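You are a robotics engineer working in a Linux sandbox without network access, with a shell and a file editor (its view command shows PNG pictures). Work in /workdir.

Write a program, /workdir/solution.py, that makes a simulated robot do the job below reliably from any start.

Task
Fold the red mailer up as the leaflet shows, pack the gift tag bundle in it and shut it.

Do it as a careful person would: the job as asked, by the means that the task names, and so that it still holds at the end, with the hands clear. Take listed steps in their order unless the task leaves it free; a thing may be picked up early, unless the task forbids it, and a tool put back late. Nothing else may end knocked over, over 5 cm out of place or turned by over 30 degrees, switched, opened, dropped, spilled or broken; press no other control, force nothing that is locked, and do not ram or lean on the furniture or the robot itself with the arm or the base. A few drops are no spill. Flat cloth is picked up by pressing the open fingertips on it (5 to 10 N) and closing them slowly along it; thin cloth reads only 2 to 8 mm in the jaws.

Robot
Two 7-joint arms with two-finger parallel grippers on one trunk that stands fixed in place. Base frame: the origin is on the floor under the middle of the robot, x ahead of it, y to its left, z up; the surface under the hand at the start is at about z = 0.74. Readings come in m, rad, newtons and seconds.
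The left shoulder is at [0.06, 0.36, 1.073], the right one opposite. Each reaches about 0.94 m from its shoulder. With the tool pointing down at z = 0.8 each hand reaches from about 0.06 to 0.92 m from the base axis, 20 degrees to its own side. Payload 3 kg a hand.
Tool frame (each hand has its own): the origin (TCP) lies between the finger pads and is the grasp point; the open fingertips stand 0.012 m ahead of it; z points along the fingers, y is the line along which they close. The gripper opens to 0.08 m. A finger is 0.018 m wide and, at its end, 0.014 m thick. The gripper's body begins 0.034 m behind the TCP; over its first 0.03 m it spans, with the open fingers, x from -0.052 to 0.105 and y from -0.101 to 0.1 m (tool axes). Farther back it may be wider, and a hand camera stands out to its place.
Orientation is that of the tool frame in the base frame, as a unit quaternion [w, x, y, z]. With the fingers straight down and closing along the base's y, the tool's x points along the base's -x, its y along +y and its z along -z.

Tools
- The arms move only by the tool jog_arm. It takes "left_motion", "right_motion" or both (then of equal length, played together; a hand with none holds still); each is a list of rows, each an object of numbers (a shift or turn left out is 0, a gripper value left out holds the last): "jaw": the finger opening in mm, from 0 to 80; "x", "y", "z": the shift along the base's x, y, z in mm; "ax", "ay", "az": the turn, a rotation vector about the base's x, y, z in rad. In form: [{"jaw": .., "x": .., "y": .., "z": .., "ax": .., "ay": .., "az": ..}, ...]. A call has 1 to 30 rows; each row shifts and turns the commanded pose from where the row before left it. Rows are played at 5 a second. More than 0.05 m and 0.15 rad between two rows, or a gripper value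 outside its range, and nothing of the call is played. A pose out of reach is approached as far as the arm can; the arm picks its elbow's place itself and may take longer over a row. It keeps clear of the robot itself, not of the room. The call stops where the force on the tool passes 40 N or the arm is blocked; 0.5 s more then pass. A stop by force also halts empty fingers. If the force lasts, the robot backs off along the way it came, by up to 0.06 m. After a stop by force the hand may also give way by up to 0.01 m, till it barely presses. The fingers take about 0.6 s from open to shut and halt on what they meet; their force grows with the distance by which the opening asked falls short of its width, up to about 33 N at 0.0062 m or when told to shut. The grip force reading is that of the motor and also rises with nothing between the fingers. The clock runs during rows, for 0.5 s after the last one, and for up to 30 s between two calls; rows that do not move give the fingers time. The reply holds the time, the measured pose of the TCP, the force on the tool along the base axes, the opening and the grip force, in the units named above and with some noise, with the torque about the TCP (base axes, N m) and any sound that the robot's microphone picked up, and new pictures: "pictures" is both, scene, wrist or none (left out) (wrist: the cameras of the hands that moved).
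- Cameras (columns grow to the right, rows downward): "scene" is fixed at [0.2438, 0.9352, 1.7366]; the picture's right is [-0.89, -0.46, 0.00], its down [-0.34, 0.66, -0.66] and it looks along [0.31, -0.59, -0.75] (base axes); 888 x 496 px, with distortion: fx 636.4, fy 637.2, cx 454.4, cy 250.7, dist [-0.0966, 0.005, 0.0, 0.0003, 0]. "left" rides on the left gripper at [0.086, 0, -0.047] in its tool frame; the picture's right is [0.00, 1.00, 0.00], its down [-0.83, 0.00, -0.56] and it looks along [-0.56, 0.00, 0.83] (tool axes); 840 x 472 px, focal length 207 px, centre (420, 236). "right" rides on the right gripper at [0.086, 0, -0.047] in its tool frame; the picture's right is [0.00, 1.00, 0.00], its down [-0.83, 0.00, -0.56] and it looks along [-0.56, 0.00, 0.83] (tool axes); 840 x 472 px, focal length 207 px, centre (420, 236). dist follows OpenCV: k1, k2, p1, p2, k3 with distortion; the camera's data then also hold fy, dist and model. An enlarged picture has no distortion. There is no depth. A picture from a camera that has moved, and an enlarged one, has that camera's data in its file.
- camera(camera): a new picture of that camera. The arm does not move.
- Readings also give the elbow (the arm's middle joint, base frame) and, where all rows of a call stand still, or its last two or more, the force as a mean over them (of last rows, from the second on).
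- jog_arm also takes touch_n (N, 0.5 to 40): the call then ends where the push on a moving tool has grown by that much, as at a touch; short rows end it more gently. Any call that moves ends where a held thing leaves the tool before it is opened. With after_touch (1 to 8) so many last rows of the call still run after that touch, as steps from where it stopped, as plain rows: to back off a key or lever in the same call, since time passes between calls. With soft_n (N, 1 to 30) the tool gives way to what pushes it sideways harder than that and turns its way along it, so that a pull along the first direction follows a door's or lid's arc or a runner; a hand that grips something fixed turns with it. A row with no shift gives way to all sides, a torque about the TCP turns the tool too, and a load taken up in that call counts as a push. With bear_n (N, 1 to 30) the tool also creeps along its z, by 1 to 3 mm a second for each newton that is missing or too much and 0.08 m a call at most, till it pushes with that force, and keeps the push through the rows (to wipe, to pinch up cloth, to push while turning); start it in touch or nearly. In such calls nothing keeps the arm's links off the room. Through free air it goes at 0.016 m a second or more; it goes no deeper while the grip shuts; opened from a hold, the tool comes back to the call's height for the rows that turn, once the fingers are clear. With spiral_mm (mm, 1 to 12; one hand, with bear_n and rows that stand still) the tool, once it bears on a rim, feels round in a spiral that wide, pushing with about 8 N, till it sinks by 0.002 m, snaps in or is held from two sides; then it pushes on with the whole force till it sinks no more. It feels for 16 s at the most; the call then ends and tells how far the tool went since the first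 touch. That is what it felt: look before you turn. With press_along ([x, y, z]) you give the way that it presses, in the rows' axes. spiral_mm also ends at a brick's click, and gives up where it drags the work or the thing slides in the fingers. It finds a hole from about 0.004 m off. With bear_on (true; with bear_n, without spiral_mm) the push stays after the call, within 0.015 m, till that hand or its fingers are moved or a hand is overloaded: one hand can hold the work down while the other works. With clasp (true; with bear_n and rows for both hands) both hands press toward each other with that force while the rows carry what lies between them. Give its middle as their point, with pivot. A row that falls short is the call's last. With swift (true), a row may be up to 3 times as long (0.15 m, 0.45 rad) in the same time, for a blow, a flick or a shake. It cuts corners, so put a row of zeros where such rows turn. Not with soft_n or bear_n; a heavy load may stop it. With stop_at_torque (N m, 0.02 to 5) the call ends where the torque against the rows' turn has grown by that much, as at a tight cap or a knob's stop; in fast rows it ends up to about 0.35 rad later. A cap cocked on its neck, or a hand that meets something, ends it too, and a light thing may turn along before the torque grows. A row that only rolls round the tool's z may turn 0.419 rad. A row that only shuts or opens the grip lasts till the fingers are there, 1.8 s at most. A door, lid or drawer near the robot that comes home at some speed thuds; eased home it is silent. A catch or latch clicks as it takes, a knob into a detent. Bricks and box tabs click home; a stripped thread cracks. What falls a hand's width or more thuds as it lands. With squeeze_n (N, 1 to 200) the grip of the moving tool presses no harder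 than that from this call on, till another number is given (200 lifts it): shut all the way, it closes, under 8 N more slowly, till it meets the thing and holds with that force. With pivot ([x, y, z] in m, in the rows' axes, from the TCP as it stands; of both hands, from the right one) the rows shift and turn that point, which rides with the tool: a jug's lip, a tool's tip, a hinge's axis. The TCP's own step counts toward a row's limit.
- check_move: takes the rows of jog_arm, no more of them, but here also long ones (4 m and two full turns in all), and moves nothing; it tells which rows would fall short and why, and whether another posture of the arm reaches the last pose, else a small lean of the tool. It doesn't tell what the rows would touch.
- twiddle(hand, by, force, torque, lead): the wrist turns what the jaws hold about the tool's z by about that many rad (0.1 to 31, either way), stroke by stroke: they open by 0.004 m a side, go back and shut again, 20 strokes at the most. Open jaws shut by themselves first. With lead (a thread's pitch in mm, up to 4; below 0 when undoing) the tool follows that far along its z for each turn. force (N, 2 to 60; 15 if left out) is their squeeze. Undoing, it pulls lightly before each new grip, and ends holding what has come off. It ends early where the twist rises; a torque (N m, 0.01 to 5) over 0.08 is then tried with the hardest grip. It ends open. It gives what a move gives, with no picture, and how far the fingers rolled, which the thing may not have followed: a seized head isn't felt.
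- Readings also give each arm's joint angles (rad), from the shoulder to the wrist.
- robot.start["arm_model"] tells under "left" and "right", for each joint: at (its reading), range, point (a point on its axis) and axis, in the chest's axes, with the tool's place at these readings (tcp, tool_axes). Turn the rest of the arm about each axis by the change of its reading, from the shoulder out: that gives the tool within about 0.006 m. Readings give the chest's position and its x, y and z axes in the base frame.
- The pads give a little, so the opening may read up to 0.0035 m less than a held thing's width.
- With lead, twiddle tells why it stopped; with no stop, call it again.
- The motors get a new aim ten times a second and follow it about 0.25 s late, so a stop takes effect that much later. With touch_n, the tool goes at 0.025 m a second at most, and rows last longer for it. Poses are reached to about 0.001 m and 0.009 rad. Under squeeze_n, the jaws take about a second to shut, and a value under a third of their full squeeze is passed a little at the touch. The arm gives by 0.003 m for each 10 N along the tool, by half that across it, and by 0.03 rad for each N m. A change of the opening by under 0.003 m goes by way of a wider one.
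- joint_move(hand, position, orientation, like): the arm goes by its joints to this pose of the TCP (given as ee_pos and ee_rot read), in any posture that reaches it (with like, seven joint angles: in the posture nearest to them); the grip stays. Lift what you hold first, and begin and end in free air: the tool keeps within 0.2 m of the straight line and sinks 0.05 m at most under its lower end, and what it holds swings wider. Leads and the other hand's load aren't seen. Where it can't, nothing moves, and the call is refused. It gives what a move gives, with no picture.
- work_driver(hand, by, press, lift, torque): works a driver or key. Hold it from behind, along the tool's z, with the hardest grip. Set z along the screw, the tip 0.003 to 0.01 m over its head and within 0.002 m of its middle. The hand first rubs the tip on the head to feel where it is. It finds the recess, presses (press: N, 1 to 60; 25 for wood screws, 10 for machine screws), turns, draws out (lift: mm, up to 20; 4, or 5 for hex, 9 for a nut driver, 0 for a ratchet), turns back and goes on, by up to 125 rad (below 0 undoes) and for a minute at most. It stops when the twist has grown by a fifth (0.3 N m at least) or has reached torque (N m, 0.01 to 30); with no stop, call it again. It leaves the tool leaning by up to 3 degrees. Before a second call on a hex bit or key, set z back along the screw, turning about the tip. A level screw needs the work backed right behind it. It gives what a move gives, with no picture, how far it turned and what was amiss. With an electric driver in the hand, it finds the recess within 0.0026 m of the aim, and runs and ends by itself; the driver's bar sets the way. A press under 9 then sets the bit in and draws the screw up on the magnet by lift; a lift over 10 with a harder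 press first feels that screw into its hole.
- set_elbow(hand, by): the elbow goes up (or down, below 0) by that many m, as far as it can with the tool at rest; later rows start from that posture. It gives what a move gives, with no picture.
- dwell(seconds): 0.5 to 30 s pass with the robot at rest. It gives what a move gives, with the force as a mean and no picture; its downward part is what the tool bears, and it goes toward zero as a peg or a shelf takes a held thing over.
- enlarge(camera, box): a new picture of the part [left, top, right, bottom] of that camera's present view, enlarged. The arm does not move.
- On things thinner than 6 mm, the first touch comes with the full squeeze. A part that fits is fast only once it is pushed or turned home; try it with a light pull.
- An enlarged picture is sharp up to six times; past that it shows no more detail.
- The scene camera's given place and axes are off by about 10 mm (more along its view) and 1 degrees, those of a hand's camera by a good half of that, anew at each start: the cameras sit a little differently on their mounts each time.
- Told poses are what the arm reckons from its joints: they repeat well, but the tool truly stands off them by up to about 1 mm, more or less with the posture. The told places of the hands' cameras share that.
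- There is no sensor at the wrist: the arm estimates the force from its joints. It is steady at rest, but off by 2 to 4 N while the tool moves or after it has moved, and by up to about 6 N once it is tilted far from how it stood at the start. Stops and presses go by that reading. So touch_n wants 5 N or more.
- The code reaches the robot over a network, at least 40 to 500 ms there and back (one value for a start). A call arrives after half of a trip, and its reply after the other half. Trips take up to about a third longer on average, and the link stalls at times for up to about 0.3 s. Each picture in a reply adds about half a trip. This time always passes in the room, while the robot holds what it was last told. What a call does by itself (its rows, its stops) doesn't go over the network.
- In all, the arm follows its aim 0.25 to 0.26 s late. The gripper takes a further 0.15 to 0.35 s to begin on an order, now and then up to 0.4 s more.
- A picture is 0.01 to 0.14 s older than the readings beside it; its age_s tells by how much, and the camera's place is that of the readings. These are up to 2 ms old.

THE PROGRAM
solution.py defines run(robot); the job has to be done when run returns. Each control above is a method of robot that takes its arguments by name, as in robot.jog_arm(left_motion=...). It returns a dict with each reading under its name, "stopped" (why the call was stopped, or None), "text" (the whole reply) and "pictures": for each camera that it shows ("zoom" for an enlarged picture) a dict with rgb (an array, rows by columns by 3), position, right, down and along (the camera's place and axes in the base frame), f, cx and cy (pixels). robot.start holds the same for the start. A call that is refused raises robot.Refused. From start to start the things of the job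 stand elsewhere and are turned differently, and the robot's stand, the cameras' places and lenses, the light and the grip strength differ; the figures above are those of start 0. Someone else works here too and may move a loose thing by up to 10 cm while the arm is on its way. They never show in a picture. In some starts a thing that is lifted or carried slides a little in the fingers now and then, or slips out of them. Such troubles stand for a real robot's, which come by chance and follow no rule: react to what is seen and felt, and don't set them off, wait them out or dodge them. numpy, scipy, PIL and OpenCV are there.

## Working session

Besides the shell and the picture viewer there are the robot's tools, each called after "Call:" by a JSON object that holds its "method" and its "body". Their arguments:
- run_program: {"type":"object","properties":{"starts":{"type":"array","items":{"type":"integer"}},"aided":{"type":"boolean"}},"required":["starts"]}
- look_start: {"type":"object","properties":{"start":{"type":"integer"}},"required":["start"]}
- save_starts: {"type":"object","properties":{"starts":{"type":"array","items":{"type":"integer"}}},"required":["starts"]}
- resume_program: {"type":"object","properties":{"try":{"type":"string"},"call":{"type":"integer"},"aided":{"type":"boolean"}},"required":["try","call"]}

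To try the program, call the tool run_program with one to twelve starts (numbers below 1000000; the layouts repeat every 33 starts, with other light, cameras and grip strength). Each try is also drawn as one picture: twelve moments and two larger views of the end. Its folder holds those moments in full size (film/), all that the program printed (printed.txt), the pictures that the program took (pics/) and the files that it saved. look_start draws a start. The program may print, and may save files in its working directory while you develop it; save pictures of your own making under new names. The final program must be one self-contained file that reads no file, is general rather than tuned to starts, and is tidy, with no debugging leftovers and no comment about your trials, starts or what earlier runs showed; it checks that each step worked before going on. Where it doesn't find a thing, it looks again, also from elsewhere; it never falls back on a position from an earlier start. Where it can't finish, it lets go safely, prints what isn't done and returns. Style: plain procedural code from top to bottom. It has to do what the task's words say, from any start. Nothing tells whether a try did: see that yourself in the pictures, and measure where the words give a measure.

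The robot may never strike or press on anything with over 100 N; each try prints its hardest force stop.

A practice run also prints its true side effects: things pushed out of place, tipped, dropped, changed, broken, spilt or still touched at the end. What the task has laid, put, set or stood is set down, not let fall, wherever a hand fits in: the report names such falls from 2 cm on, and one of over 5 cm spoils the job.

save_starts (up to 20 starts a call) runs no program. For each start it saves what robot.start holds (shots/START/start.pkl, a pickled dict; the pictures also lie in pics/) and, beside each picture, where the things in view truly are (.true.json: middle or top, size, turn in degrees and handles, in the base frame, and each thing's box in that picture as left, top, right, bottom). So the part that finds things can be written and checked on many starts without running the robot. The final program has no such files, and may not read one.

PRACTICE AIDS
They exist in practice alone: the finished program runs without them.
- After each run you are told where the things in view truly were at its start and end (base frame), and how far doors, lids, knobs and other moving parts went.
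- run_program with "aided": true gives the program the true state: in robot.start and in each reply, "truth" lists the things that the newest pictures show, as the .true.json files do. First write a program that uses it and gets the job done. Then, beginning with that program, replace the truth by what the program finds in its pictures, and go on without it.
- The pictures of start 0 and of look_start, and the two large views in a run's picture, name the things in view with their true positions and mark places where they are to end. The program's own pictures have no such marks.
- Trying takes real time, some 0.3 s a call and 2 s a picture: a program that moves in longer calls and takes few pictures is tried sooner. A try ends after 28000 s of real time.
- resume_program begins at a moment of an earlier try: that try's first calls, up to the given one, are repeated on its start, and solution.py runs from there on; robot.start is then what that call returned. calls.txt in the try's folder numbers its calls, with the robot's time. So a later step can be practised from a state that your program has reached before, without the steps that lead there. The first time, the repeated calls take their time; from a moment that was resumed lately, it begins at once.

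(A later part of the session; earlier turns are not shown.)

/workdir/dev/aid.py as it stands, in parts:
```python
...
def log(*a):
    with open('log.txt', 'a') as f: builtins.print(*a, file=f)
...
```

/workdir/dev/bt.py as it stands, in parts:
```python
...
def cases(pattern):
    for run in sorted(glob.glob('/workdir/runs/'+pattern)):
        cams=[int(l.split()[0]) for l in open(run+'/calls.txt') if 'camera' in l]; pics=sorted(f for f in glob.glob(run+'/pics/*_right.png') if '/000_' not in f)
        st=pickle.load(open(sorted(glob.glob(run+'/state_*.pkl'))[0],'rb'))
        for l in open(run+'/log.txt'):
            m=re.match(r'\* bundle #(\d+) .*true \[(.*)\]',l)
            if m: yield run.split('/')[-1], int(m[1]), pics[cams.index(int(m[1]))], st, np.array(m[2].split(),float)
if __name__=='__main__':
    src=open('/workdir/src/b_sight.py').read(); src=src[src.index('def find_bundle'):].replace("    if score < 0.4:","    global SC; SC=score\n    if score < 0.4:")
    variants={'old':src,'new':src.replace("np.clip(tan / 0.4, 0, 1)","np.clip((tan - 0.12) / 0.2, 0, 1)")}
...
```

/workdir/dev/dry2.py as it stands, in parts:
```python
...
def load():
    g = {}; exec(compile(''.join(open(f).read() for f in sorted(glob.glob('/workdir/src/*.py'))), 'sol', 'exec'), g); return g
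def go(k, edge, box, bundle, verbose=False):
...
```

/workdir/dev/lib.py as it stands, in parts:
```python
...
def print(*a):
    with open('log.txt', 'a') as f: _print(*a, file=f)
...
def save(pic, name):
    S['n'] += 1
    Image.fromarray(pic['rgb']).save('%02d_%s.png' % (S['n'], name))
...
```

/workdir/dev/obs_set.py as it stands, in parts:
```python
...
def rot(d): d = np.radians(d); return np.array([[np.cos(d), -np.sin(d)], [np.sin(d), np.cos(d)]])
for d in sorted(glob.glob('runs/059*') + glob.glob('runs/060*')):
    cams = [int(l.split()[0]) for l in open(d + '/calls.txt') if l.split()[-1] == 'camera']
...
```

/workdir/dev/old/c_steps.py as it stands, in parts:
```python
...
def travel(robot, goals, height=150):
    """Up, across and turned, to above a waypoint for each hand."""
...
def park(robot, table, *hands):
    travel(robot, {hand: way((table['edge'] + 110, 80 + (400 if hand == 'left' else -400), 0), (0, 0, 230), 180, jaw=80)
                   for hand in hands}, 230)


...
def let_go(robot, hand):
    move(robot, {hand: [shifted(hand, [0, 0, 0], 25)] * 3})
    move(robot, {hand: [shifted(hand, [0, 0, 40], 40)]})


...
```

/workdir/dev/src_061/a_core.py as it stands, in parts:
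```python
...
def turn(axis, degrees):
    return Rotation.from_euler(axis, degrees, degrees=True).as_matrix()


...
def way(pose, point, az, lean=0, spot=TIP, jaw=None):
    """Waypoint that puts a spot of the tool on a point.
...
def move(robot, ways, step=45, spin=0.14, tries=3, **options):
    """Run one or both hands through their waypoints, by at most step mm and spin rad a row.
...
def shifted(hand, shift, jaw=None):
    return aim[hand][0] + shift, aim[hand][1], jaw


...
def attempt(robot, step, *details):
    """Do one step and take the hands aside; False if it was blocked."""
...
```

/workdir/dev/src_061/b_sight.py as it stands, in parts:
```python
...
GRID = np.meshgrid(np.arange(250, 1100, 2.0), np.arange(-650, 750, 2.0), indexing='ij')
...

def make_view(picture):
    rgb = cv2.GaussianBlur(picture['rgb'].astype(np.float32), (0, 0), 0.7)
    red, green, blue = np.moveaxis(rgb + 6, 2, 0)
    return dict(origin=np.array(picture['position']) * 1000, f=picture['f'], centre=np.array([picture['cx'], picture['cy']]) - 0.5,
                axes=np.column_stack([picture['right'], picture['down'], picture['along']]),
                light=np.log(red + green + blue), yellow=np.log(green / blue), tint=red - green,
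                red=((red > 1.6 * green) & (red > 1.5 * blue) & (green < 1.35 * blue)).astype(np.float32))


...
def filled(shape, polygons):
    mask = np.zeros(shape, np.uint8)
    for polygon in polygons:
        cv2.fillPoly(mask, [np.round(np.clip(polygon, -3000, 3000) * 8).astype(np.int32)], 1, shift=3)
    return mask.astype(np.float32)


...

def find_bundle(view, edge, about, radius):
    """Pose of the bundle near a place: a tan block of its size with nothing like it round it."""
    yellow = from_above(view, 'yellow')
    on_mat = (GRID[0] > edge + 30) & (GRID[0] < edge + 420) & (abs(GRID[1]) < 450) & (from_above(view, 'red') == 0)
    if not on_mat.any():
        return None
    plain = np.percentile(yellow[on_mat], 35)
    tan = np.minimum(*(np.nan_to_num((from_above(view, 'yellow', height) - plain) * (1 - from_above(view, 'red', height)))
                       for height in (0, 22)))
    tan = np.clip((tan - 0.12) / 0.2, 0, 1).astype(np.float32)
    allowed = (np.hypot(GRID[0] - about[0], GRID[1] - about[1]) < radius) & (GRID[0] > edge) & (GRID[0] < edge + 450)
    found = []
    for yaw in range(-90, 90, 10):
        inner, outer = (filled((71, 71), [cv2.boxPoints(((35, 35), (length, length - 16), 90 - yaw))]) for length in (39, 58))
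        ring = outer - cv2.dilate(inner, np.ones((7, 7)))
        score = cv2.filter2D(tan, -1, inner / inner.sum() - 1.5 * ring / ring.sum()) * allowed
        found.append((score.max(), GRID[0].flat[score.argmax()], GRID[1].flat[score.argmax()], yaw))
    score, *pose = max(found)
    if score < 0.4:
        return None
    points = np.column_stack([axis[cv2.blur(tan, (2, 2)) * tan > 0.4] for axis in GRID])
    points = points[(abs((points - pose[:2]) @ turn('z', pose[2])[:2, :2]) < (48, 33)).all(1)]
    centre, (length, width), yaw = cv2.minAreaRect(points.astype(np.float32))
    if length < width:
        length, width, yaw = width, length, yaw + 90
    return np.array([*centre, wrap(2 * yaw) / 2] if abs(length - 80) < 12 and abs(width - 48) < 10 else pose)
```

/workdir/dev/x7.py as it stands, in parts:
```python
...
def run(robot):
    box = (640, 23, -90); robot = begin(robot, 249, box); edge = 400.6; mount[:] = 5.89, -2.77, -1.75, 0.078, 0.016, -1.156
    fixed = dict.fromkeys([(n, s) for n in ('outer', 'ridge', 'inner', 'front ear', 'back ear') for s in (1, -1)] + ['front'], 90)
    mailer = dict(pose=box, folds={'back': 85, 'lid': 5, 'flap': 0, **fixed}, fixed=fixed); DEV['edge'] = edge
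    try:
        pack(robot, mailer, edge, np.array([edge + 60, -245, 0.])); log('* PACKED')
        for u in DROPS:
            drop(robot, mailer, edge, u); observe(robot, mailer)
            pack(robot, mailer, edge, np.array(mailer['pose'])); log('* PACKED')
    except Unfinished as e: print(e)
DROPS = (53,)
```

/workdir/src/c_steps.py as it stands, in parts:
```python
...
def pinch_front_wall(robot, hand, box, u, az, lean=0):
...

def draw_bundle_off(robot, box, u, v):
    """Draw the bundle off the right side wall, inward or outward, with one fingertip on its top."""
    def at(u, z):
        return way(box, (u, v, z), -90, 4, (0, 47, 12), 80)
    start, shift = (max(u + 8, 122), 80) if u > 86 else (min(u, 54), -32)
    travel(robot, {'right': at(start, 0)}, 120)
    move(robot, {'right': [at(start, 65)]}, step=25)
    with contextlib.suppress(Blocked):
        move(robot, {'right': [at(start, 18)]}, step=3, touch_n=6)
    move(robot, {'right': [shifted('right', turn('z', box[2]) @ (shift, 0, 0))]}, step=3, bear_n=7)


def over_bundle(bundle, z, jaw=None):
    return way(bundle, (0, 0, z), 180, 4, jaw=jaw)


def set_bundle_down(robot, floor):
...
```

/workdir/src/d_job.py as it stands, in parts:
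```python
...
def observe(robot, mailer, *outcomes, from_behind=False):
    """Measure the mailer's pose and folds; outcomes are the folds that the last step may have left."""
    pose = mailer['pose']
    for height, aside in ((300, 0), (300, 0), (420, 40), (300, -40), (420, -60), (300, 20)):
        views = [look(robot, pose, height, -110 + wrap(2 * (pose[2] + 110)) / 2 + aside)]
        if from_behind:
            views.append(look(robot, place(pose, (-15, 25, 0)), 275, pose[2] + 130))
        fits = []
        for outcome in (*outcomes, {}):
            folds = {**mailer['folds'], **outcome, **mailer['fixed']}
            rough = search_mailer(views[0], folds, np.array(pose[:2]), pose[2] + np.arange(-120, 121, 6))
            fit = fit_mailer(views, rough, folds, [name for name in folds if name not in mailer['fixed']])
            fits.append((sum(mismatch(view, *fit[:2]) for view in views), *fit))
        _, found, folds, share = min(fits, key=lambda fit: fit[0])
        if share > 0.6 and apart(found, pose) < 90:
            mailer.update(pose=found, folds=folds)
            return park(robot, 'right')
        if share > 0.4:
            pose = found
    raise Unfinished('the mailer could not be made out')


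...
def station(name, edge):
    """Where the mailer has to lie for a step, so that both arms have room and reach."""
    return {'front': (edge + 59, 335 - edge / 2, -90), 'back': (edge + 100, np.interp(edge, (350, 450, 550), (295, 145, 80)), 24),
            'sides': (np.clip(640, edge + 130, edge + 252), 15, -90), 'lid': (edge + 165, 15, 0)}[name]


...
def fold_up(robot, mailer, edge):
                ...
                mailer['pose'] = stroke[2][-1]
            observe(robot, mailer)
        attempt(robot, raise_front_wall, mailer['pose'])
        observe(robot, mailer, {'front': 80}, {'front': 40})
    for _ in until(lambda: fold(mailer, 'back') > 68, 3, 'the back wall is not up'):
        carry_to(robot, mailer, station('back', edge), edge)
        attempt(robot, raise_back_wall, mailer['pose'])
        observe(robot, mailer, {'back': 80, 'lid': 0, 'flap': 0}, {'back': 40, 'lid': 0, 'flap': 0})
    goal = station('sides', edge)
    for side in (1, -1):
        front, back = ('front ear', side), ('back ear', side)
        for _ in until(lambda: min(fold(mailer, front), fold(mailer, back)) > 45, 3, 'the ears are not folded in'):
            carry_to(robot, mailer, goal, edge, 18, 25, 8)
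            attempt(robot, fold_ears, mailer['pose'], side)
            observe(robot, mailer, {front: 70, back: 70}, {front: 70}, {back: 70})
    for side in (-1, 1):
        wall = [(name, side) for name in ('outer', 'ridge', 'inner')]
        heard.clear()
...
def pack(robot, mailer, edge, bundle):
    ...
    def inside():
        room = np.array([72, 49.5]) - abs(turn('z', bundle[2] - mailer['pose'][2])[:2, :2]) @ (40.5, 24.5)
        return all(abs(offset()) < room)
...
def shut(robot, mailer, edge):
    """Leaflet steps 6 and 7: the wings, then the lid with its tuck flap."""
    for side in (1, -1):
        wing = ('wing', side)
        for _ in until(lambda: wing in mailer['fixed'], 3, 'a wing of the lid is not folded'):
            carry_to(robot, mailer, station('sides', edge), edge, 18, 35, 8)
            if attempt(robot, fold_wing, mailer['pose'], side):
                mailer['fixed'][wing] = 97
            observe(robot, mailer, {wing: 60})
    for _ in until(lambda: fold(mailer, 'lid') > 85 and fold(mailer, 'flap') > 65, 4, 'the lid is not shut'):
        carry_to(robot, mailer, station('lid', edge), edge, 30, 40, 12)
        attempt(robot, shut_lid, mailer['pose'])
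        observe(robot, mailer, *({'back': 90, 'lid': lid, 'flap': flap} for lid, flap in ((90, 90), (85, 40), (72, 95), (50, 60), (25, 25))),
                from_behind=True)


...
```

```bash
cd /workdir; python - <<'EOF'
p='src/d_job.py'; s=open(p).read()
s=s.replace('''    pose = mailer['pose']
    for height, aside in''','''    pose = mailer['pose']
    leans = [{'back': 86, 'lid': lid} for lid in (-17, -7, 3)] if 'flap' in mailer['fixed'] else [{}]      # of a lid that stands open
    for height, aside in''')
s=s.replace('''        for outcome in (*outcomes, {}):
            folds = {**mailer['folds'], **outcome, **mailer['fixed']}''','''        for outcome, lean in itertools.product((*outcomes, {}), leans):
            folds = {**mailer['folds'], **lean, **outcome, **mailer['fixed']}''')
s=s.replace('''    goal = station('sides', edge)
    for side in (1, -1):''','''    mailer['fixed']['flap'] = 3
    goal = station('sides', edge)
    for side in (1, -1):''')
s=s.replace('''        attempt(robot, shut_lid, mailer['pose'])
''','''        attempt(robot, shut_lid, mailer['pose'])
        mailer['fixed'].pop('flap', None)
''')
open(p,'w').write(s)
p='src/c_steps.py'; s=open(p).read()
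s=s.replace('''(min(u, 54), -32)
''','''(min(u, 54), -36)
    pinch_front_wall(robot, 'left', box, -59, 180, 33)
''')
s=s.replace('''step=3, bear_n=7)
''','''step=3, bear_n=7)
    let_go(robot, 'left')
''')
open(p,'w').write(s)
p='dev/x7.py'; s=open(p).read()
s=s.replace("+ ['front'], 90)\n","+ ['front'], 90); fixed['flap'] = 3\n").replace("DROPS = (53,)","DROPS = (53, 113, 68, 97, 82)")
open(p,'w').write(s)
p='dev/obs_eval.py'; s=open(p).read()
s=s.replace("       'D':","       'E': ([{'back': 86, 'lid': l} for l in (-17, -7, 3)], {'flap': 3}), 'D':")
open(p,'w').write(s)
EOF
python dev/build.py x=x7.py; time OMP_NUM_THREADS=1 python dev/obs_eval.py E
```

```text
E 059_start25 319 d 0.8 yaw 0.8 sh 0.67 {'back': 92, 'lid': -31, 'flap': 3}
E 060_start34 199 d 4.5 yaw 0.1 sh 0.91 {'back': 89, 'lid': -7, 'flap': 3}
E 060_start34 221 d 4.1 yaw 0.1 sh 0.88 {'back': 89, 'lid': -7, 'flap': 3}
E 060_start34 245 d 4.1 yaw 0.8 sh 0.65 {'back': 97, 'lid': -37, 'flap': 3}
E 060_start34 268 d 4.2 yaw 0.8 sh 0.93 {'back': 86, 'lid': -2, 'flap': 3}
E 060_start39 248 d 3.9 yaw 1.1 sh 0.91 {'back': 88, 'lid': -8, 'flap': 3}
E 060_start42 137 d 0.6 yaw 0.1 sh 0.66 {'back': 84, 'lid': -16, 'flap': 3}
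== E 183 err mean 1.58 max 4.5; yaw max 1.7; share mean 0.865 min 0.65
real	1m27.483s
user	1m24.083s
sys	0m1.403s
```

Call:
{"method": "resume_program", "body": {"try": "061_start55", "call": 249, "aided": true}}

```text
start 55: the program ran to its end; ended at 1136 s after 268 calls; force stops 4, the hardest at 40 N; side effects: tag bundle was dropped, not set down; gift tag bundle was let fall 6 cm into its place; picture: runs/064_start55/film.png
truly, at the start (base frame, m): red mailer middle [0.586, 0.066, 0.741], turned 68.0 degrees; gift tag bundle middle [0.73, -0.16, 0.751], turned -162.0 degrees; red mailer inside top [0.583, 0.068, 0.742], turned 68.0 degrees; red mailer left inner wall middle [0.524, -0.087, 0.741], turned to 0.0 degrees (shut 90.0, open 0.0); red mailer left wall top middle [0.534, -0.062, 0.741], turned to 0.0 degrees (shut 90.0, open 0.0); red mailer right back ear middle [0.555, 0.194, 0.741], turned to 0.0 degrees (shut 90.0, open 0.0); red mailer right inner wall middle [0.648, 0.219, 0.741], turned to 0.0 degrees (shut 90.0, open 0.0); red mailer right lid wing middle [0.476, 0.215, 0.741], turned to 0.0 degrees (shut 90.0, open 0.0); red mailer left outer wall middle [0.545, -0.036, 0.741], turned to -0.0 degrees (shut 90.0, open 0.0); red mailer right wall top middle [0.638, 0.195, 0.741], turned to 0.0 degrees (shut 90.0, open 0.0); red mailer right outer wall middle [0.628, 0.169, 0.741], turned to -0.0 degrees (shut 90.0, open 0.0); red mailer left front ear middle [0.618, -0.061, 0.741], turned to -0.0 degrees (shut 90.0, open 0.0); red mailer left back ear middle [0.475, -0.003, 0.741], turned to 0.0 degrees (shut 90.0, open 0.0); red mailer back wall middle [0.513, 0.096, 0.741], turned to -0.0 degrees (shut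 90.0, open 0.0); red mailer right front ear middle [0.698, 0.136, 0.741], turned to -0.0 degrees (shut 90.0, open 0.0); red mailer lid middle [0.442, 0.125, 0.741], turned to -0.0 degrees (shut 90.0, open 0.0)
truly, at the end (base frame, m): red mailer middle [0.638, 0.034, 0.741], turned -86.0 degrees; gift tag bundle middle [0.632, -0.03, 0.766], turned -173.0 degrees; red mailer inside top [0.642, 0.034, 0.742], turned -86.0 degrees; red mailer tuck flap middle [0.721, 0.039, 0.915], turned to 0.5 degrees (shut 90.0, open 0.0); red mailer left lid wing middle [0.7, 0.134, 0.844], turned to 0.1 degrees (shut 90.0, open 0.0); red mailer lid middle [0.706, 0.039, 0.842], turned to -5.9 degrees (shut 90.0, open 0.0); red mailer right lid wing middle [0.713, -0.057, 0.844], turned to -0.0 degrees (shut 90.0, open 0.0); red mailer left wall top middle [0.632, 0.117, 0.791], turned to 87.9 degrees (shut 90.0, open 0.0); brush tree middle [0.612, 0.785, 0.78], turned -90.0 degrees; brush tree middle [0.697, 0.775, 0.78], turned -90.0 degrees; red mailer right wall top middle [0.644, -0.05, 0.791], turned to 87.8 degrees (shut 90.0, open 0.0); red mailer left inner wall middle [0.633, 0.115, 0.767], turned to 91.2 degrees (shut 90.0, open 0.0); red mailer left outer wall middle [0.632, 0.12, 0.766], turned to 89.4 degrees (shut 90.0, open 0.0); red mailer front wall middle [0.585, 0.03, 0.766], turned to 89.8 degrees (shut 90.0, open 0.0); red mailer back wall middle [0.694, 0.038, 0.766], turned to 84.7 degrees (shut 90.0, open 0.0); lamp post middle [0.517, 0.805, 0.778], turned -90.0 degrees
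truly, parts that move: red mailer left inner wall turns from 90 (shut) to 0 (open) degrees: 0 at the start, 0 to 91.2 on the way, 91.2 at the end; red mailer left wall top turns from 90 (shut) to 0 (open) degrees: 0 at the start, 0 to 88 on the way, 87.9 at the end; red mailer right back ear turns from 90 (shut) to 0 (open) degrees: 0 at the start, 0 to 0 on the way, 0 at the end; red mailer right inner wall turns from 90 (shut) to 0 (open) degrees: 0 at the start, 0 to 92.2 on the way, 91.7 at the end; red mailer right lid wing turns from 90 (shut) to 0 (open) degrees: 0 at the start, 0 to 0 on the way, -0 at the end; red mailer left outer wall turns from 90 (shut) to 0 (open) degrees: -0 at the start, -0 to 89.4 on the way, 89.4 at the end; red mailer right wall top turns from 90 (shut) to 0 (open) degrees: 0 at the start, 0 to 88.2 on the way, 87.8 at the end; red mailer right outer wall turns from 90 (shut) to 0 (open) degrees: -0 at the start, -0 to 89.5 on the way, 89.4 at the end
the gift tag bundle was not found
```

```bash
cd /workdir; grep -v "back_out\|set_bundle\|pinch_front\|drop:\|move_bundle:[78]\|move_bundle:20" $(ls -d runs/*_start55 | tail -1)/log.txt | sed 's/| bwa.*\[/[/; s/| [bfl].*=[-0-9]*//' | cut -c1-150
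```

```text
* bundle #251 [457.0 -243.0 0.0] true [455 -244 751 0]
* TRUE bundle uvz [261.5 -191.2 11.0] yaw -2 tilt 0 box [637.0 24.0 -88.0]
* bundle #253 [458.0 -243.0 0.0] true [455 -244 751 0]
  move_bundle:9 #256 t=590 R[266.1 -182.4 9.3] f[-2 1 -1] w48.6 [-1 -3 1] y2 t0
  move_bundle:17 #261 t=598 R[0.6 2.8 21.9] f[-2 0 -1] w48.6 [-1 -3 1] y2 t0
* bundle #269 [641.0 24.0 0.0] true [639 23 753 0]
* TRUE bundle uvz [1.1 2.0 13.0] yaw -2 tilt 0 box [637.0 24.0 -88.0]
* seen #272 t=620 [638.9 24.9 -87.1] sh0.89 err[0.8 -1.9 -0.9] back=87 lid=-8 
* PACKED
* bundle #274 [640.0 23.0 0.0] true [639 23 753 0]
* TRUE bundle uvz [1.1 2.0 13.0] yaw -2 tilt 0 box [637.0 24.0 -88.0]
* DROPPED at 53
* seen #286 t=648 [639.1 25.2 -87.1] sh0.77 err[1.1 -2.2 -0.9] back=87 lid=-8 
* bundle #288 [640.3 -28.5 3.6] true [636 -27 753 3]
* TRUE bundle uvz [50.9 -2.8 13.0] yaw 1 tilt 0 box [637.0 24.0 -88.0]
  travel:5 #289 t=656 [1 -2 1] y-1 t0
* STOPPED stopped in row 12 (right hand): the force on the tool passed its limit at 40 N (the readin [-0.84 0.37 1.25 2.32 0.31 0.48 -1.39] [0.42 0.46
* BLOCKED draw_bundle_off
* bundle #297 [641.0 -25.0 0.0] true [636 -27 753 3]
* TRUE bundle uvz [50.9 -2.8 13.0] yaw 1 tilt 0 box [637.0 24.0 -88.0]
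* seen #300 t=682 [638.7 25.1 -87.1] sh0.91 err[1.0 -1.8 -0.9] back=87 lid=-8 
  draw_bundle_off:7 #305 t=695 L[-52.3 -54.5 26.5] f[-2 1 -2] w1.8 R[96.4 -0.0 67.1] f[0 1 -2] [0 -2 1] y0 t0
  draw_bundle_off:9 #306 t=700 L[-52.4 -54.5 26.2] f[-3 0 -1] w1.8 R[96.2 -0.6 24.9] f[1 0 -1] [0 -2 1] y0 t0
* STOPPED stopped in row 16 (right hand): the force on the tool changed by as much as was asked; the [0.01 0.67 0.46 2.10 0.92 0.31 -2.05] [0.37 0.73 
  draw_bundle_off:10 #307 t=703 L[-52.6 -54.6 26.2] f[-2 -1 -2] w1.8 R[60.1 0.9 24.4] f[3 -0 4] [-1 -2 1] y0 t0
* bundle #312 [638.7 9.6 5.2] true [635 8 753 6]
* TRUE bundle uvz [17.9 -2.9 13.0] yaw 3 tilt 0 box [637.0 26.0 -87.0]
* seen #315 t=721 [637.9 26.6 -86.6] sh0.94 err[0.5 -1.0 -0.4] back=87 lid=-9 
* PACKED
* bundle #317 [638.4 8.2 6.7] true [635 8 753 6]
* TRUE bundle uvz [17.9 -2.9 13.0] yaw 3 tilt 0 box [637.0 26.0 -87.0]
* DROPPED at 113
* seen #330 t=748 [638.5 23.4 -86.7] sh0.92 err[0.3 -1.5 -0.3] back=87 lid=-8 
* bundle #332 [652.0 -108.0 20.0] true [639 -102 764 5]
* TRUE bundle uvz [124.9 -4.5 24.0] yaw 2 tilt 90 box [637.0 23.0 -87.0]
* STOPPED stopped in row 3 (left hand): the force on the tool passed its limit at 40 N (the readings [-0.79 0.49 1.23 2.33 0.26 0.37 -1.38] [0.47 0.45
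* BLOCKED draw_bundle_off
* bundle #342 None true [639 -102 764 5]
* bundle #344 None true [639 -102 764 5]
* bundle #346 [642.0 -90.0 0.0] true [639 -102 764 5]
* TRUE bundle uvz [124.9 -4.5 24.0] yaw 2 tilt 90 box [637.0 23.0 -87.0]
* seen #349 t=786 [638.5 23.6 -86.6] sh0.95 err[0.5 -1.6 -0.4] back=87 lid=-8 
  draw_bundle_off:7 #354 t=797 L[-53.1 -53.5 26.8] f[-0 -1 -0] w1.8 R[168.7 -2.2 66.2] f[0 -0 -1] [-1 -0 1] y-0 t0
  draw_bundle_off:9 #355 t=799 L[-53.1 -53.4 26.8] f[-0 -1 -0] w1.8 R[168.9 -2.8 50.0] f[-0 0 -1] [-1 -0 1] y-0 t0
* STOPPED stopped in row 8 (right hand): the force on the tool changed by as much as was asked; the  [0.01 0.67 0.46 2.10 0.94 0.30 -2.06] [0.45 0.61 
  draw_bundle_off:10 #356 t=805 L[-53.1 -53.4 26.8] f[0 0 -0] w1.8 R[250.5 0.6 12.7] f[2 2 -1] [-1 -0 1] y-0 t0
* BLOCKED draw_bundle_off
* bundle #364 [646.2 -133.7 2.4] true [642 -135 751 2]
* TRUE bundle uvz [160.0 -4.4 11.0] yaw -1 tilt 180 box [638.0 25.0 -87.0]
* seen #367 t=828 [639.6 25.3 -86.3] sh0.93 err[0.2 -1.6 -0.7] back=87 lid=-8 
  draw_bundle_off:7 #372 t=841 L[-52.9 -54.5 26.2] f[-2 -0 -2] w1.8 R[213.9 -2.9 66.0] f[0 2 -3] [-2 -1 1] y0 t0
  draw_bundle_off:9 #373 t=845 L[-52.8 -54.6 26.2] f[-1 -0 -2] w1.8 R[214.5 -2.7 22.5] f[0 0 0] [-2 -1 1] y0 t0
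* STOPPED stopped in row 16 (right hand): the force on the tool changed by as much as was asked; the [0.01 0.67 0.46 2.10 0.94 0.30 -2.06] [0.34 0.65 
  draw_bundle_off:10 #374 t=851 L[-52.9 -54.7 26.2] f[-2 0 -2] w1.8 R[294.2 -0.9 21.9] f[1 1 6] [-2 -1 1] y0 t0
* bundle #379 [653.0 -214.0 0.0] true [649 -214 751 1]
* TRUE bundle uvz [241.2 -5.8 11.0] yaw -3 tilt 180 box [638.0 27.0 -86.0]
* seen #382 t=870 [639.3 27.7 -85.8] sh0.87 err[0.6 -1.3 -0.2] back=87 lid=-8 
* bundle #384 [651.0 -214.0 0.0] true [649 -214 751 1]
  move_bundle:9 #387 t=880 R[243.1 -5.9 9.6] f[-1 0 -2] w48.6 [1 -1 1] y-0 t0
  move_bundle:17 #392 t=888 R[-0.2 3.8 22.4] f[-0 -0 -2] w48.6 [1 -1 1] y-0 t0
* bundle #400 [644.0 28.6 3.6] true [640 28 753 5]
* TRUE bundle uvz [-0.9 2.1 13.0] yaw 1 tilt 180 box [638.0 27.0 -86.0]
* seen #403 t=908 [639.5 27.6 -85.8] sh0.90 err[0.5 -1.5 -0.2] back=87 lid=-8 
* PACKED
* bundle #405 [643.5 28.4 5.2] true [640 28 753 5]
* TRUE bundle uvz [-0.9 2.1 13.0] yaw 1 tilt 180 box [638.0 27.0 -86.0]
* DROPPED at 68
* seen #417 t=935 [639.4 28.9 -85.8] sh0.94 err[0.8 -1.5 -0.2] back=87 lid=-8 
* bundle #419 [636.4 12.7 6.1] true [630 13 753 5]
* TRUE bundle uvz [14.4 -9.0 13.0] yaw 1 tilt 0 box [638.0 28.0 -86.0]
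* PACKED
* bundle #421 [636.1 12.7 6.1] true [630 13 753 5]
* TRUE bundle uvz [14.4 -9.0 13.0] yaw 1 tilt 0 box [638.0 28.0 -86.0]
* DROPPED at 97
* seen #433 t=964 [639.0 30.5 -85.9] sh0.78 err[1.4 -1.1 -0.1] back=86 lid=-8 
* bundle #435 [639.1 -105.9 6.3] true [634 -105 751 5]
* TRUE bundle uvz [133.4 -13.3 11.0] yaw 1 tilt 180 box [638.0 29.0 -86.0]
* STOPPED stopped in row 3 (left hand): the force on the tool passed its limit at 40 N (the readings [-0.79 0.46 1.23 2.33 0.35 0.38 -1.44] [0.41 0.47
* BLOCKED draw_bundle_off
* bundle #445 [638.4 -103.9 5.4] true [634 -105 751 5]
* TRUE bundle uvz [133.4 -13.3 11.0] yaw 1 tilt 180 box [638.0 29.0 -86.0]
* seen #448 t=996 [639.6 30.4 -85.9] sh0.91 err[1.2 -1.7 -0.1] back=87 lid=-8 
  draw_bundle_off:7 #453 t=1007 L[-52.6 -54.0 27.5] f[-2 -1 -2] w1.8 R[189.2 -11.7 65.7] f[-1 1 -2] [-3 -0 1] y-0 t0
  draw_bundle_off:9 #454 t=1011 L[-52.6 -53.9 27.5] f[-2 -1 -2] w1.8 R[188.0 -11.5 22.5] f[0 1 0] [-3 -0 1] y-0 t0
* STOPPED stopped in row 16 (right hand): the force on the tool changed by as much as was asked; the [0.01 0.66 0.45 2.11 0.97 0.31 -2.08] [0.25 0.66 
  draw_bundle_off:10 #455 t=1017 L[-52.7 -54.0 27.5] f[-1 -0 -0] w1.8 R[267.3 -10.9 22.0] f[-5 1 7] [-3 -0 1] y-0 t0
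* bundle #460 [643.2 -186.5 5.2] true [639 -187 751 4]
* TRUE bundle uvz [219.5 -14.3 11.0] yaw 0 tilt 180 box [638.0 33.0 -86.0]
* seen #464 t=1037 [639.7 33.7 -85.3] sh0.85 err[0.5 -1.7 -0.7] back=87 lid=-8 
* bundle #466 [641.8 -186.4 4.1] true [639 -187 751 4]
  move_bundle:9 #469 t=1046 R[219.0 -15.9 9.8] f[0 2 -1] w48.6 [1 -2 1] y-1 t0
  move_bundle:17 #474 t=1054 R[-0.5 3.2 21.9] f[-2 -0 -0] w48.6 [1 -2 1] y-1 t0
* bundle #482 [640.5 35.0 3.4] true [640 35 753 5]
* TRUE bundle uvz [-2.9 2.2 13.0] yaw 1 tilt 180 box [638.0 32.0 -86.0]
* seen #485 t=1074 [639.8 33.5 -85.4] sh0.93 err[1.3 -1.9 -0.6] back=87 lid=-8 
* PACKED
* bundle #487 [641.9 35.8 3.8] true [640 35 753 5]
* TRUE bundle uvz [-2.9 2.2 13.0] yaw 1 tilt 180 box [638.0 32.0 -86.0]
* DROPPED at 82
* seen #499 t=1101 [639.7 34.7 -85.5] sh0.92 err[0.6 -1.8 -0.5] back=87 lid=-8 
* bundle #501 [648.0 -34.0 20.0] true [632 -30 766 7]
* TRUE bundle uvz [63.4 -10.4 26.0] yaw 3 tilt 90 box [638.0 34.0 -86.0]
* STOPPED stopped in row 3 (left hand): the force on the tool passed its limit at 40 N (the readings [-0.87 0.55 1.28 2.35 0.11 0.35 -1.26] [0.44 0.47
* BLOCKED draw_bundle_off
* bundle #511 None true [632 -30 766 7]
* bundle #513 None true [632 -30 766 7]
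* bundle #515 None true [632 -30 766 7]
* bundle #517 None true [632 -30 766 7]
* TRUE bundle uvz [63.4 -10.4 26.0] yaw 3 tilt 90 box [638.0 34.0 -86.0]
```

```bash
cd /workdir; cat > dev/pic.py <<'EOF'
import glob, json, numpy as np
from PIL import Image
def pic_of(run, call, first=0):
    d = 'runs/' + run
    cams = [int(l.split()[0]) for l in open(d + '/joints.txt') if l.split()[1] == 'camera']
    pics = [f for f in sorted(glob.glob(d + '/pics/*_right.png'))][-len(cams):]
    return pics[cams.index(call)]
def picture(f):
    j = json.load(open(f[:-4] + '.json')); j['rgb'] = np.array(Image.open(f).convert('RGB')); return j
EOF
python - <<'EOF'
import sys; sys.path.insert(0,'dev')
from pic import *
fs=[pic_of('064_start55',c) for c in (332,342,344,501,511,515)]; print(fs)
ims=[Image.open(f).convert('RGB').crop((270,60,570,280)).resize((600,440)) for f in fs]
m=Image.new('RGB',(1800,880))
for i,im in enumerate(ims): m.paste(im,(600*(i%3),440*(i//3)))
m.resize((1350,660)).save('/tmp/m.png')
EOF
```

```text
['runs/064_start55/pics/385_right.png', 'runs/064_start55/pics/395_right.png', 'runs/064_start55/pics/397_right.png', 'runs/064_start55/pics/561_right.png', 'runs/064_start55/pics/571_right.png', 'runs/064_start55/pics/575_right.png']
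```

View /tmp/m.png

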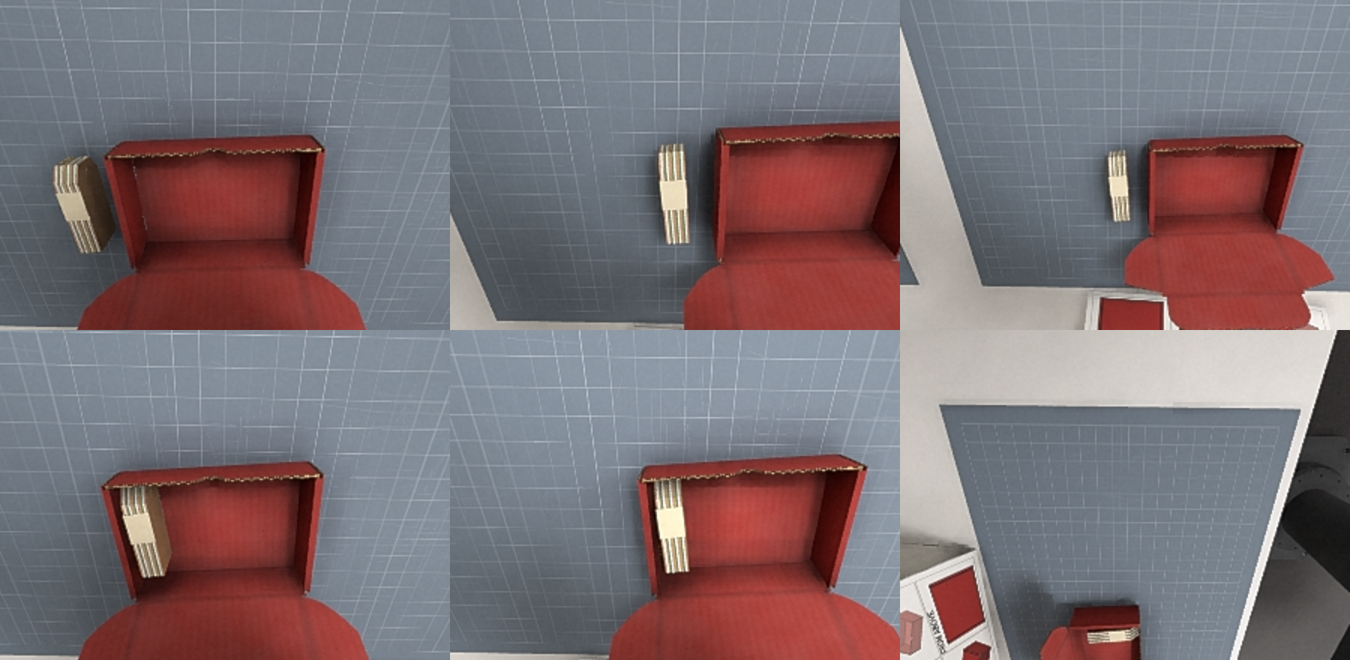

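```bash
cd /workdir; python - <<'EOF'
p='src/b_sight.py'; s=open(p).read()
old=s[s.index("    for yaw in range(-90, 90, 10):"):s.index("        found.append((score.max(), GRID[0].flat")]
new='''    for yaw, (cells, weight) in itertools.product(range(-90, 90, 10), ((23, 1), (11, 0.75))):       # lying flat, standing on edge
        inner, outer = (filled((71, 71), [cv2.boxPoints(((35, 35), (39 + rim, cells + rim), 90 - yaw))]) for rim in (0, 19))
        ring = outer - cv2.dilate(inner, np.ones((7, 7)))
        score = weight * cv2.filter2D(tan, -1, inner / inner.sum() - 1.5 * ring / ring.sum()) * allowed
'''
s=s.replace(old,new); open(p,'w').write(s)
EOF
cat > dev/bundle_eval.py <<'EOF'
import sys, re, pickle, glob; sys.path.insert(0, 'dev')
from pic import *
src = ''.join(open(f).read() for f in sorted(glob.glob('src/*.py'))).replace("    score, *pose = max(found)\n", "    score, *pose = max(found); DBG[:] = max(found[::2])[0], max(found[1::2])[0], tan\n")
g = {'DBG': []}; exec(src, g)
worst = []
for d in sorted(glob.glob('runs/059*') + glob.glob('runs/060*') + glob.glob('runs/064*')):
    st = pickle.load(open(sorted(glob.glob(d + '/state_*.pkl'))[0], 'rb')); g['mount'][:] = st['mount']; band = []
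    for l in open(d + '/log.txt'):
        m = re.match(r'\* bundle #(\d+) (None|\[.*?\]) true \[(.*?)\]', l)
        if not m: continue
        t = np.array(m[3].split(), float); v = g['make_view'](picture(pic_of(d[5:], int(m[1]))))
        b = g['find_bundle'](v, st['edge'], t + [30, -20, 0, 0], 330); D = g['DBG']
        i, j = int((t[0] - 250) / 2), int((t[1] + 650) / 2); band.append(np.median(D[2][i - 2:i + 3, j - 4:j + 5]))
        e = None if b is None else np.hypot(*(b[:2] - t[:2]))
        if e is None or e > 8 or t[2] > 756 or D[1] > D[0] - 0.05: print(d[5:], m[1], t, None if b is None else b.round(), 'flat %.2f edge %.2f' % tuple(D[:2]), 'old', m[2])
        g['find_bundle'](v, st['edge'], (st['edge'] + 220, t[1] + 400), 330); worst.append((round(float(g['DBG'][1]), 2), round(float(g['DBG'][0]), 2), d[5:], m[1]))
    print(d[5:], 'band', np.round(band, 1)[:8])
print(sorted(worst)[-6:])
EOF
python dev/bundle_eval.py
```

```text
059_start11 band [0.6 0.6 0.5 0.5 0.6 0.6]
059_start13 band [0.6 0.5 0.6 0.6 0.5 0.7]
059_start18 45 [ 556. -244.  751.    1.] [ 692. -500.   10.] flat 0.63 edge 0.50 old [558.0 -245.0 0.0]
059_start18 238 [ 556. -244.  751.    1.] [ 692. -498.   10.] flat 0.63 edge 0.48 old [558.0 -245.0 0.0]
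059_start18 band [0.6 0.6 0.3 0.5 0.  0.3 0.4 0.6]
059_start25 band [0.6 0.6 0.6 0.6 0.6 0.6]
059_start26 band [0.6 0.6 0.5 0.5 0.5 0.5]
059_start32 band [0.6 0.5 0.6 0.4 0.4 0.5 0.5]
059_start5 band [0.6 0.7 0.5 0.6 0.6 0.5]
059_start8 band [0.4 0.5 0.4 0.4 0.5 0.5]
060_start34 band [0.6 0.6 0.5 0.5 0.5 0.6]
060_start39 band [0.4 0.5 0.3 0.3 0.4 0.6]
060_start40 band [0.6 0.6 0.5 0.6 0.6 0.6]
060_start42 band [0.6 0.6 0.6 0.6 0.6 0.6]
060_start43 28 [ 503. -245.  751.    0.] None flat 0.00 edge 0.00 old None
060_start43 band [0.6 0.6 0.  0.5 0.6 0.6 0.6]
060_start45 band [0.6 0.6 0.6 0.7 0.6 0.6]
060_start47 band [0.6 0.7 0.6 0.7 0.7 0.6]
060_start49 band [0.6 0.6 0.6 0.6 0.6 0.6]
060_start50 band [0.6 0.6 0.6 0.5 0.5 0.6 0.6]
060_start52 29 [ 625. -171.  751.   -8.] None flat 0.29 edge 0.34 old None
060_start52 band [0.6 0.7 0.  0.6 0.6 0.6 0.6 0.6]
060_start53 band [0.6 0.6 0.7 0.8 0.7 0.6]
060_start54 band [0.6 0.6 0.6 0.5 0.6 0.6 0.5]
064_start55 251 [ 455. -244.  751.    0.] [ 596. -544.    0.] flat 0.73 edge 0.39 old [457.0 -243.0 0.0]
064_start55 332 [ 639. -102.  764.    5.] [ 650. -106.    0.] flat 0.50 edge 0.52 old [652.0 -108.0 20.0]
064_start55 342 [ 639. -102.  764.    5.] None flat 0.26 edge 0.35 old None
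064_start55 344 [ 639. -102.  764.    5.] None flat 0.23 edge 0.30 old None
064_start55 346 [ 639. -102.  764.    5.] [642. -90.   0.] flat 0.50 edge 0.41 old [642.0 -90.0 0.0]
064_start55 501 [632. -30. 766.   7.] [648. -32.  10.] flat 0.44 edge 0.46 old [648.0 -34.0 20.0]
064_start55 511 [632. -30. 766.   7.] None flat 0.26 edge 0.34 old None
064_start55 513 [632. -30. 766.   7.] None flat 0.22 edge 0.30 old None
064_start55 515 [632. -30. 766.   7.] None flat 0.07 edge 0.10 old None
064_start55 517 [632. -30. 766.   7.] None flat 0.30 edge 0.38 old None
064_start55 band [0.5 0.5 0.5 0.5 0.5 0.5 0.5 0.5]
[(0.52, 0.43, '059_start25', '269'), (0.52, 0.5, '060_start42', '252'), (0.53, 0.47, '060_start54', '253'), (0.56, 0.61, '060_start40', '244'), (0.58, 0.66, '060_start43', '284'), (0.59, 0.48, '059_start5', '230')]
```

```bash
cd /workdir; python - <<'EOF'
p='src/b_sight.py'; s=open(p).read()
old=s[s.index("    allowed = (np.hypot(GRID[0] - about[0]"):s.index("        found.append((score.max(), GRID[0].flat")]
new='''    allowed = (np.hypot(GRID[0] - about[0], GRID[1] - about[1]) < radius) & (abs(GRID[0] - edge - 215) < 215) & (abs(GRID[1]) < 420)
    flat, on_edge = (tan, 23), (np.minimum(2 * tan, 0.6), 11)
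    found = []
    for yaw, (layer, cells) in itertools.product(range(-90, 90, 10), (flat, on_edge)):
        inner, outer = (filled((71, 71), [cv2.boxPoints(((35, 35), (39 + rim, cells + rim), 90 - yaw))]) for rim in (0, 19))
        ring = outer - cv2.dilate(inner, np.ones((7, 7)))
        score = cv2.filter2D(layer, -1, inner / inner.sum() - 1.5 * ring / ring.sum()) * allowed
'''
s=s.replace(old,new); open(p,'w').write(s)
EOF
python dev/bundle_eval.py | grep -v band
python - <<'EOF'
import json,glob,numpy as np
B=[]
for f in sorted(glob.glob('/workdir/shots/*/pics/000_scene.true.json')):
    t=json.load(open(f)); t=t if isinstance(t,list) else list(t.values())[0]
    b=[x for x in t if x['name']=='gift tag bundle']; o=[x for x in t if 'mailer' not in x['name'] and x['name']!='gift tag bundle' and 'centre' in x]
    if b: B.append((*b[0]['centre'][:2], max([x['centre'][1] for x in o if x['centre'][1]<0],default=-9), min([x['centre'][1] for x in o if x['centre'][1]>0],default=9)))
B=np.array(B); print(len(B), B.min(0), B.max(0))
EOF
grep -h "bundle #" runs/059*/log.txt runs/060*/log.txt | grep -o "true \[.*" | awk '{print $3}' | sort -n | head -3
```

```text
060_start43 28 [ 503. -245.  751.    0.] None flat 0.00 edge 0.00 old None
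060_start52 29 [ 625. -171.  751.   -8.] None flat 0.29 edge 0.37 old None
064_start55 332 [ 639. -102.  764.    5.] [ 652. -108.   10.] flat 0.50 edge 0.57 old [652.0 -108.0 20.0]
064_start55 342 [ 639. -102.  764.    5.] [ 650. -102.   10.] flat 0.26 edge 0.56 old None
064_start55 344 [ 639. -102.  764.    5.] [ 646. -102.    0.] flat 0.23 edge 0.55 old None
064_start55 346 [ 639. -102.  764.    5.] [642. -90.   0.] flat 0.50 edge 0.45 old [642.0 -90.0 0.0]
064_start55 501 [632. -30. 766.   7.] [648. -36.  10.] flat 0.44 edge 0.59 old [648.0 -34.0 20.0]
064_start55 511 [632. -30. 766.   7.] [648. -30.  10.] flat 0.26 edge 0.57 old None
064_start55 513 [632. -30. 766.   7.] [644. -22.  10.] flat 0.22 edge 0.55 old None
064_start55 515 [632. -30. 766.   7.] None flat 0.07 edge 0.21 old None
064_start55 517 [632. -30. 766.   7.] [634. -30.  10.] flat 0.30 edge 0.57 old None
[(0.02, 0.01, '060_start53', '224'), (0.02, 0.01, '064_start55', '517'), (0.03, 0.01, '059_start8', '233'), (0.03, 0.03, '064_start55', '515'), (0.04, 0.02, '060_start42', '235'), (0.04, 0.02, '060_start42', '27')]
-337
-337
-283Traceback (most recent call last):
  File "<stdin>", line 5, in <module>
TypeError: 'float' object is not iterable
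```

```bash
cd /workdir; python - <<'EOF'
p='src/b_sight.py'; s=open(p).read()
s=s.replace("(abs(GRID[0] - edge - 215) < 215) & (abs(GRID[1]) < 420)","(abs(GRID[0] - edge - 225) < 225) & (abs(GRID[1]) < 450)")
open(p,'w').write(s)
p='src/c_steps.py'; s=open(p).read()
old=s[s.index("def draw_bundle_off"):s.index("def over_bundle")]
new='''def draw_bundle_off(robot, box, u, v):
    """Draw the bundle off the right side wall, inward or outward, with a fingertip on its top; one on edge falls flat."""
    def at(u, z):
        return way(box, (u, min(v, 3), z), -90, 4, (0, 47, 12), 80)
    start, shift = (max(u + 4, 122), 80) if u > 86 else (min(u, 58), -42)
    park(robot, 'right')
    pinch_front_wall(robot, 'left', box, -59, 180, 33)
    travel(robot, {'right': at(start, 0)}, 120)
    move(robot, {'right': [at(start, 70)]}, step=25)
    with contextlib.suppress(Blocked):
        move(robot, {'right': [at(start, 18)]}, step=3, touch_n=6)
    move(robot, {'right': [shifted('right', turn('z', box[2]) @ (shift, 0, 0))]}, step=3, bear_n=7)
    let_go(robot, 'left')


'''
s=s.replace(old,new); open(p,'w').write(s)
p='src/d_job.py'; s=open(p).read()
s=s.replace("np.array([72, 49.5])","np.array([58, 49.5])")
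open(p,'w').write(s)
p='dev/x7.py'; s=open(p).read()
s=s.replace("DROPS = (53, 113, 68, 97, 82)","DROPS = (82, 113, 60, 88, 76, 104)")
open(p,'w').write(s)
EOF
python dev/build.py x=x7.py
```

```text
(no output)
```

Call:
{"method": "resume_program", "body": {"try": "061_start55", "call": 249, "aided": true}}

```text
start 55: the program ran to its end; ended at 1354 s after 356 calls; force stops 2, the hardest at 40 N; side effects: none; picture: runs/065_start55/film.png
truly, at the start (base frame, m): red mailer middle [0.586, 0.066, 0.741], turned 68.0 degrees; gift tag bundle middle [0.73, -0.16, 0.751], turned -162.0 degrees; red mailer inside top [0.583, 0.068, 0.742], turned 68.0 degrees; red mailer left inner wall middle [0.524, -0.087, 0.741], turned to 0.0 degrees (shut 90.0, open 0.0); red mailer left wall top middle [0.534, -0.062, 0.741], turned to 0.0 degrees (shut 90.0, open 0.0); red mailer right back ear middle [0.555, 0.194, 0.741], turned to 0.0 degrees (shut 90.0, open 0.0); red mailer right inner wall middle [0.648, 0.219, 0.741], turned to 0.0 degrees (shut 90.0, open 0.0); red mailer right lid wing middle [0.476, 0.215, 0.741], turned to 0.0 degrees (shut 90.0, open 0.0); red mailer left outer wall middle [0.545, -0.036, 0.741], turned to -0.0 degrees (shut 90.0, open 0.0); red mailer right wall top middle [0.638, 0.195, 0.741], turned to 0.0 degrees (shut 90.0, open 0.0); red mailer right outer wall middle [0.628, 0.169, 0.741], turned to -0.0 degrees (shut 90.0, open 0.0); red mailer left front ear middle [0.618, -0.061, 0.741], turned to -0.0 degrees (shut 90.0, open 0.0); red mailer left back ear middle [0.475, -0.003, 0.741], turned to 0.0 degrees (shut 90.0, open 0.0); red mailer back wall middle [0.513, 0.096, 0.741], turned to -0.0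 degrees (shut 90.0, open 0.0); red mailer right front ear middle [0.698, 0.136, 0.741], turned to -0.0 degrees (shut 90.0, open 0.0); red mailer lid middle [0.442, 0.125, 0.741], turned to -0.0 degrees (shut 90.0, open 0.0)
truly, at the end (base frame, m): red mailer middle [0.646, 0.053, 0.741], turned -85.0 degrees; gift tag bundle middle [0.647, 0.055, 0.753], turned -175.0 degrees; red mailer inside top [0.65, 0.054, 0.742], turned -85.0 degrees; reindeer hind leg middle [0.602, -0.54, 0.754], turned -90.0 degrees; red mailer right lid wing middle [0.723, -0.036, 0.844], turned to -0.0 degrees (shut 90.0, open 0.0); brush tree middle [0.612, 0.785, 0.78], turned -90.0 degrees; brush tree middle [0.697, 0.775, 0.78], turned -90.0 degrees; red mailer right wall top middle [0.653, -0.03, 0.791], turned to 87.6 degrees (shut 90.0, open 0.0); lamp post middle [0.517, 0.805, 0.778], turned -90.0 degrees; red mailer right outer wall middle [0.653, -0.033, 0.766], turned to 89.4 degrees (shut 90.0, open 0.0); red mailer right inner wall middle [0.653, -0.027, 0.767], turned to 91.6 degrees (shut 90.0, open 0.0); ribbed rest middle [0.602, -0.625, 0.746], turned 0.0 degrees; red mailer left lid wing middle [0.706, 0.155, 0.844], turned to 0.1 degrees (shut 90.0, open 0.0); red mailer tuck flap middle [0.728, 0.06, 0.915], turned to 0.4 degrees (shut 90.0, open 0.0); red mailer lid middle [0.714, 0.059, 0.842], turned to -6.0 degrees (shut 90.0, open 0.0); red mailer left wall top middle [0.638, 0.137, 0.791], turned to 87.9 degrees (shut 90.0, open 0.0)
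truly, parts that move: red mailer left inner wall turns from 90 (shut) to 0 (open) degrees: 0 at the start, 0 to 91.3 on the way, 91.3 at the end; red mailer left wall top turns from 90 (shut) to 0 (open) degrees: 0 at the start, 0 to 88 on the way, 87.9 at the end; red mailer right back ear turns from 90 (shut) to 0 (open) degrees: 0 at the start, 0 to 0 on the way, 0 at the end; red mailer right inner wall turns from 90 (shut) to 0 (open) degrees: 0 at the start, 0 to 92.2 on the way, 91.6 at the end; red mailer right lid wing turns from 90 (shut) to 0 (open) degrees: 0 at the start, 0 to 0 on the way, -0 at the end; red mailer left outer wall turns from 90 (shut) to 0 (open) degrees: -0 at the start, -0 to 89.4 on the way, 89.4 at the end; red mailer right wall top turns from 90 (shut) to 0 (open) degrees: 0 at the start, 0 to 88.2 on the way, 87.6 at the end; red mailer right outer wall turns from 90 (shut) to 0 (open) degrees: -0 at the start, -0 to 90.5 on the way, 89.4 at the end
```

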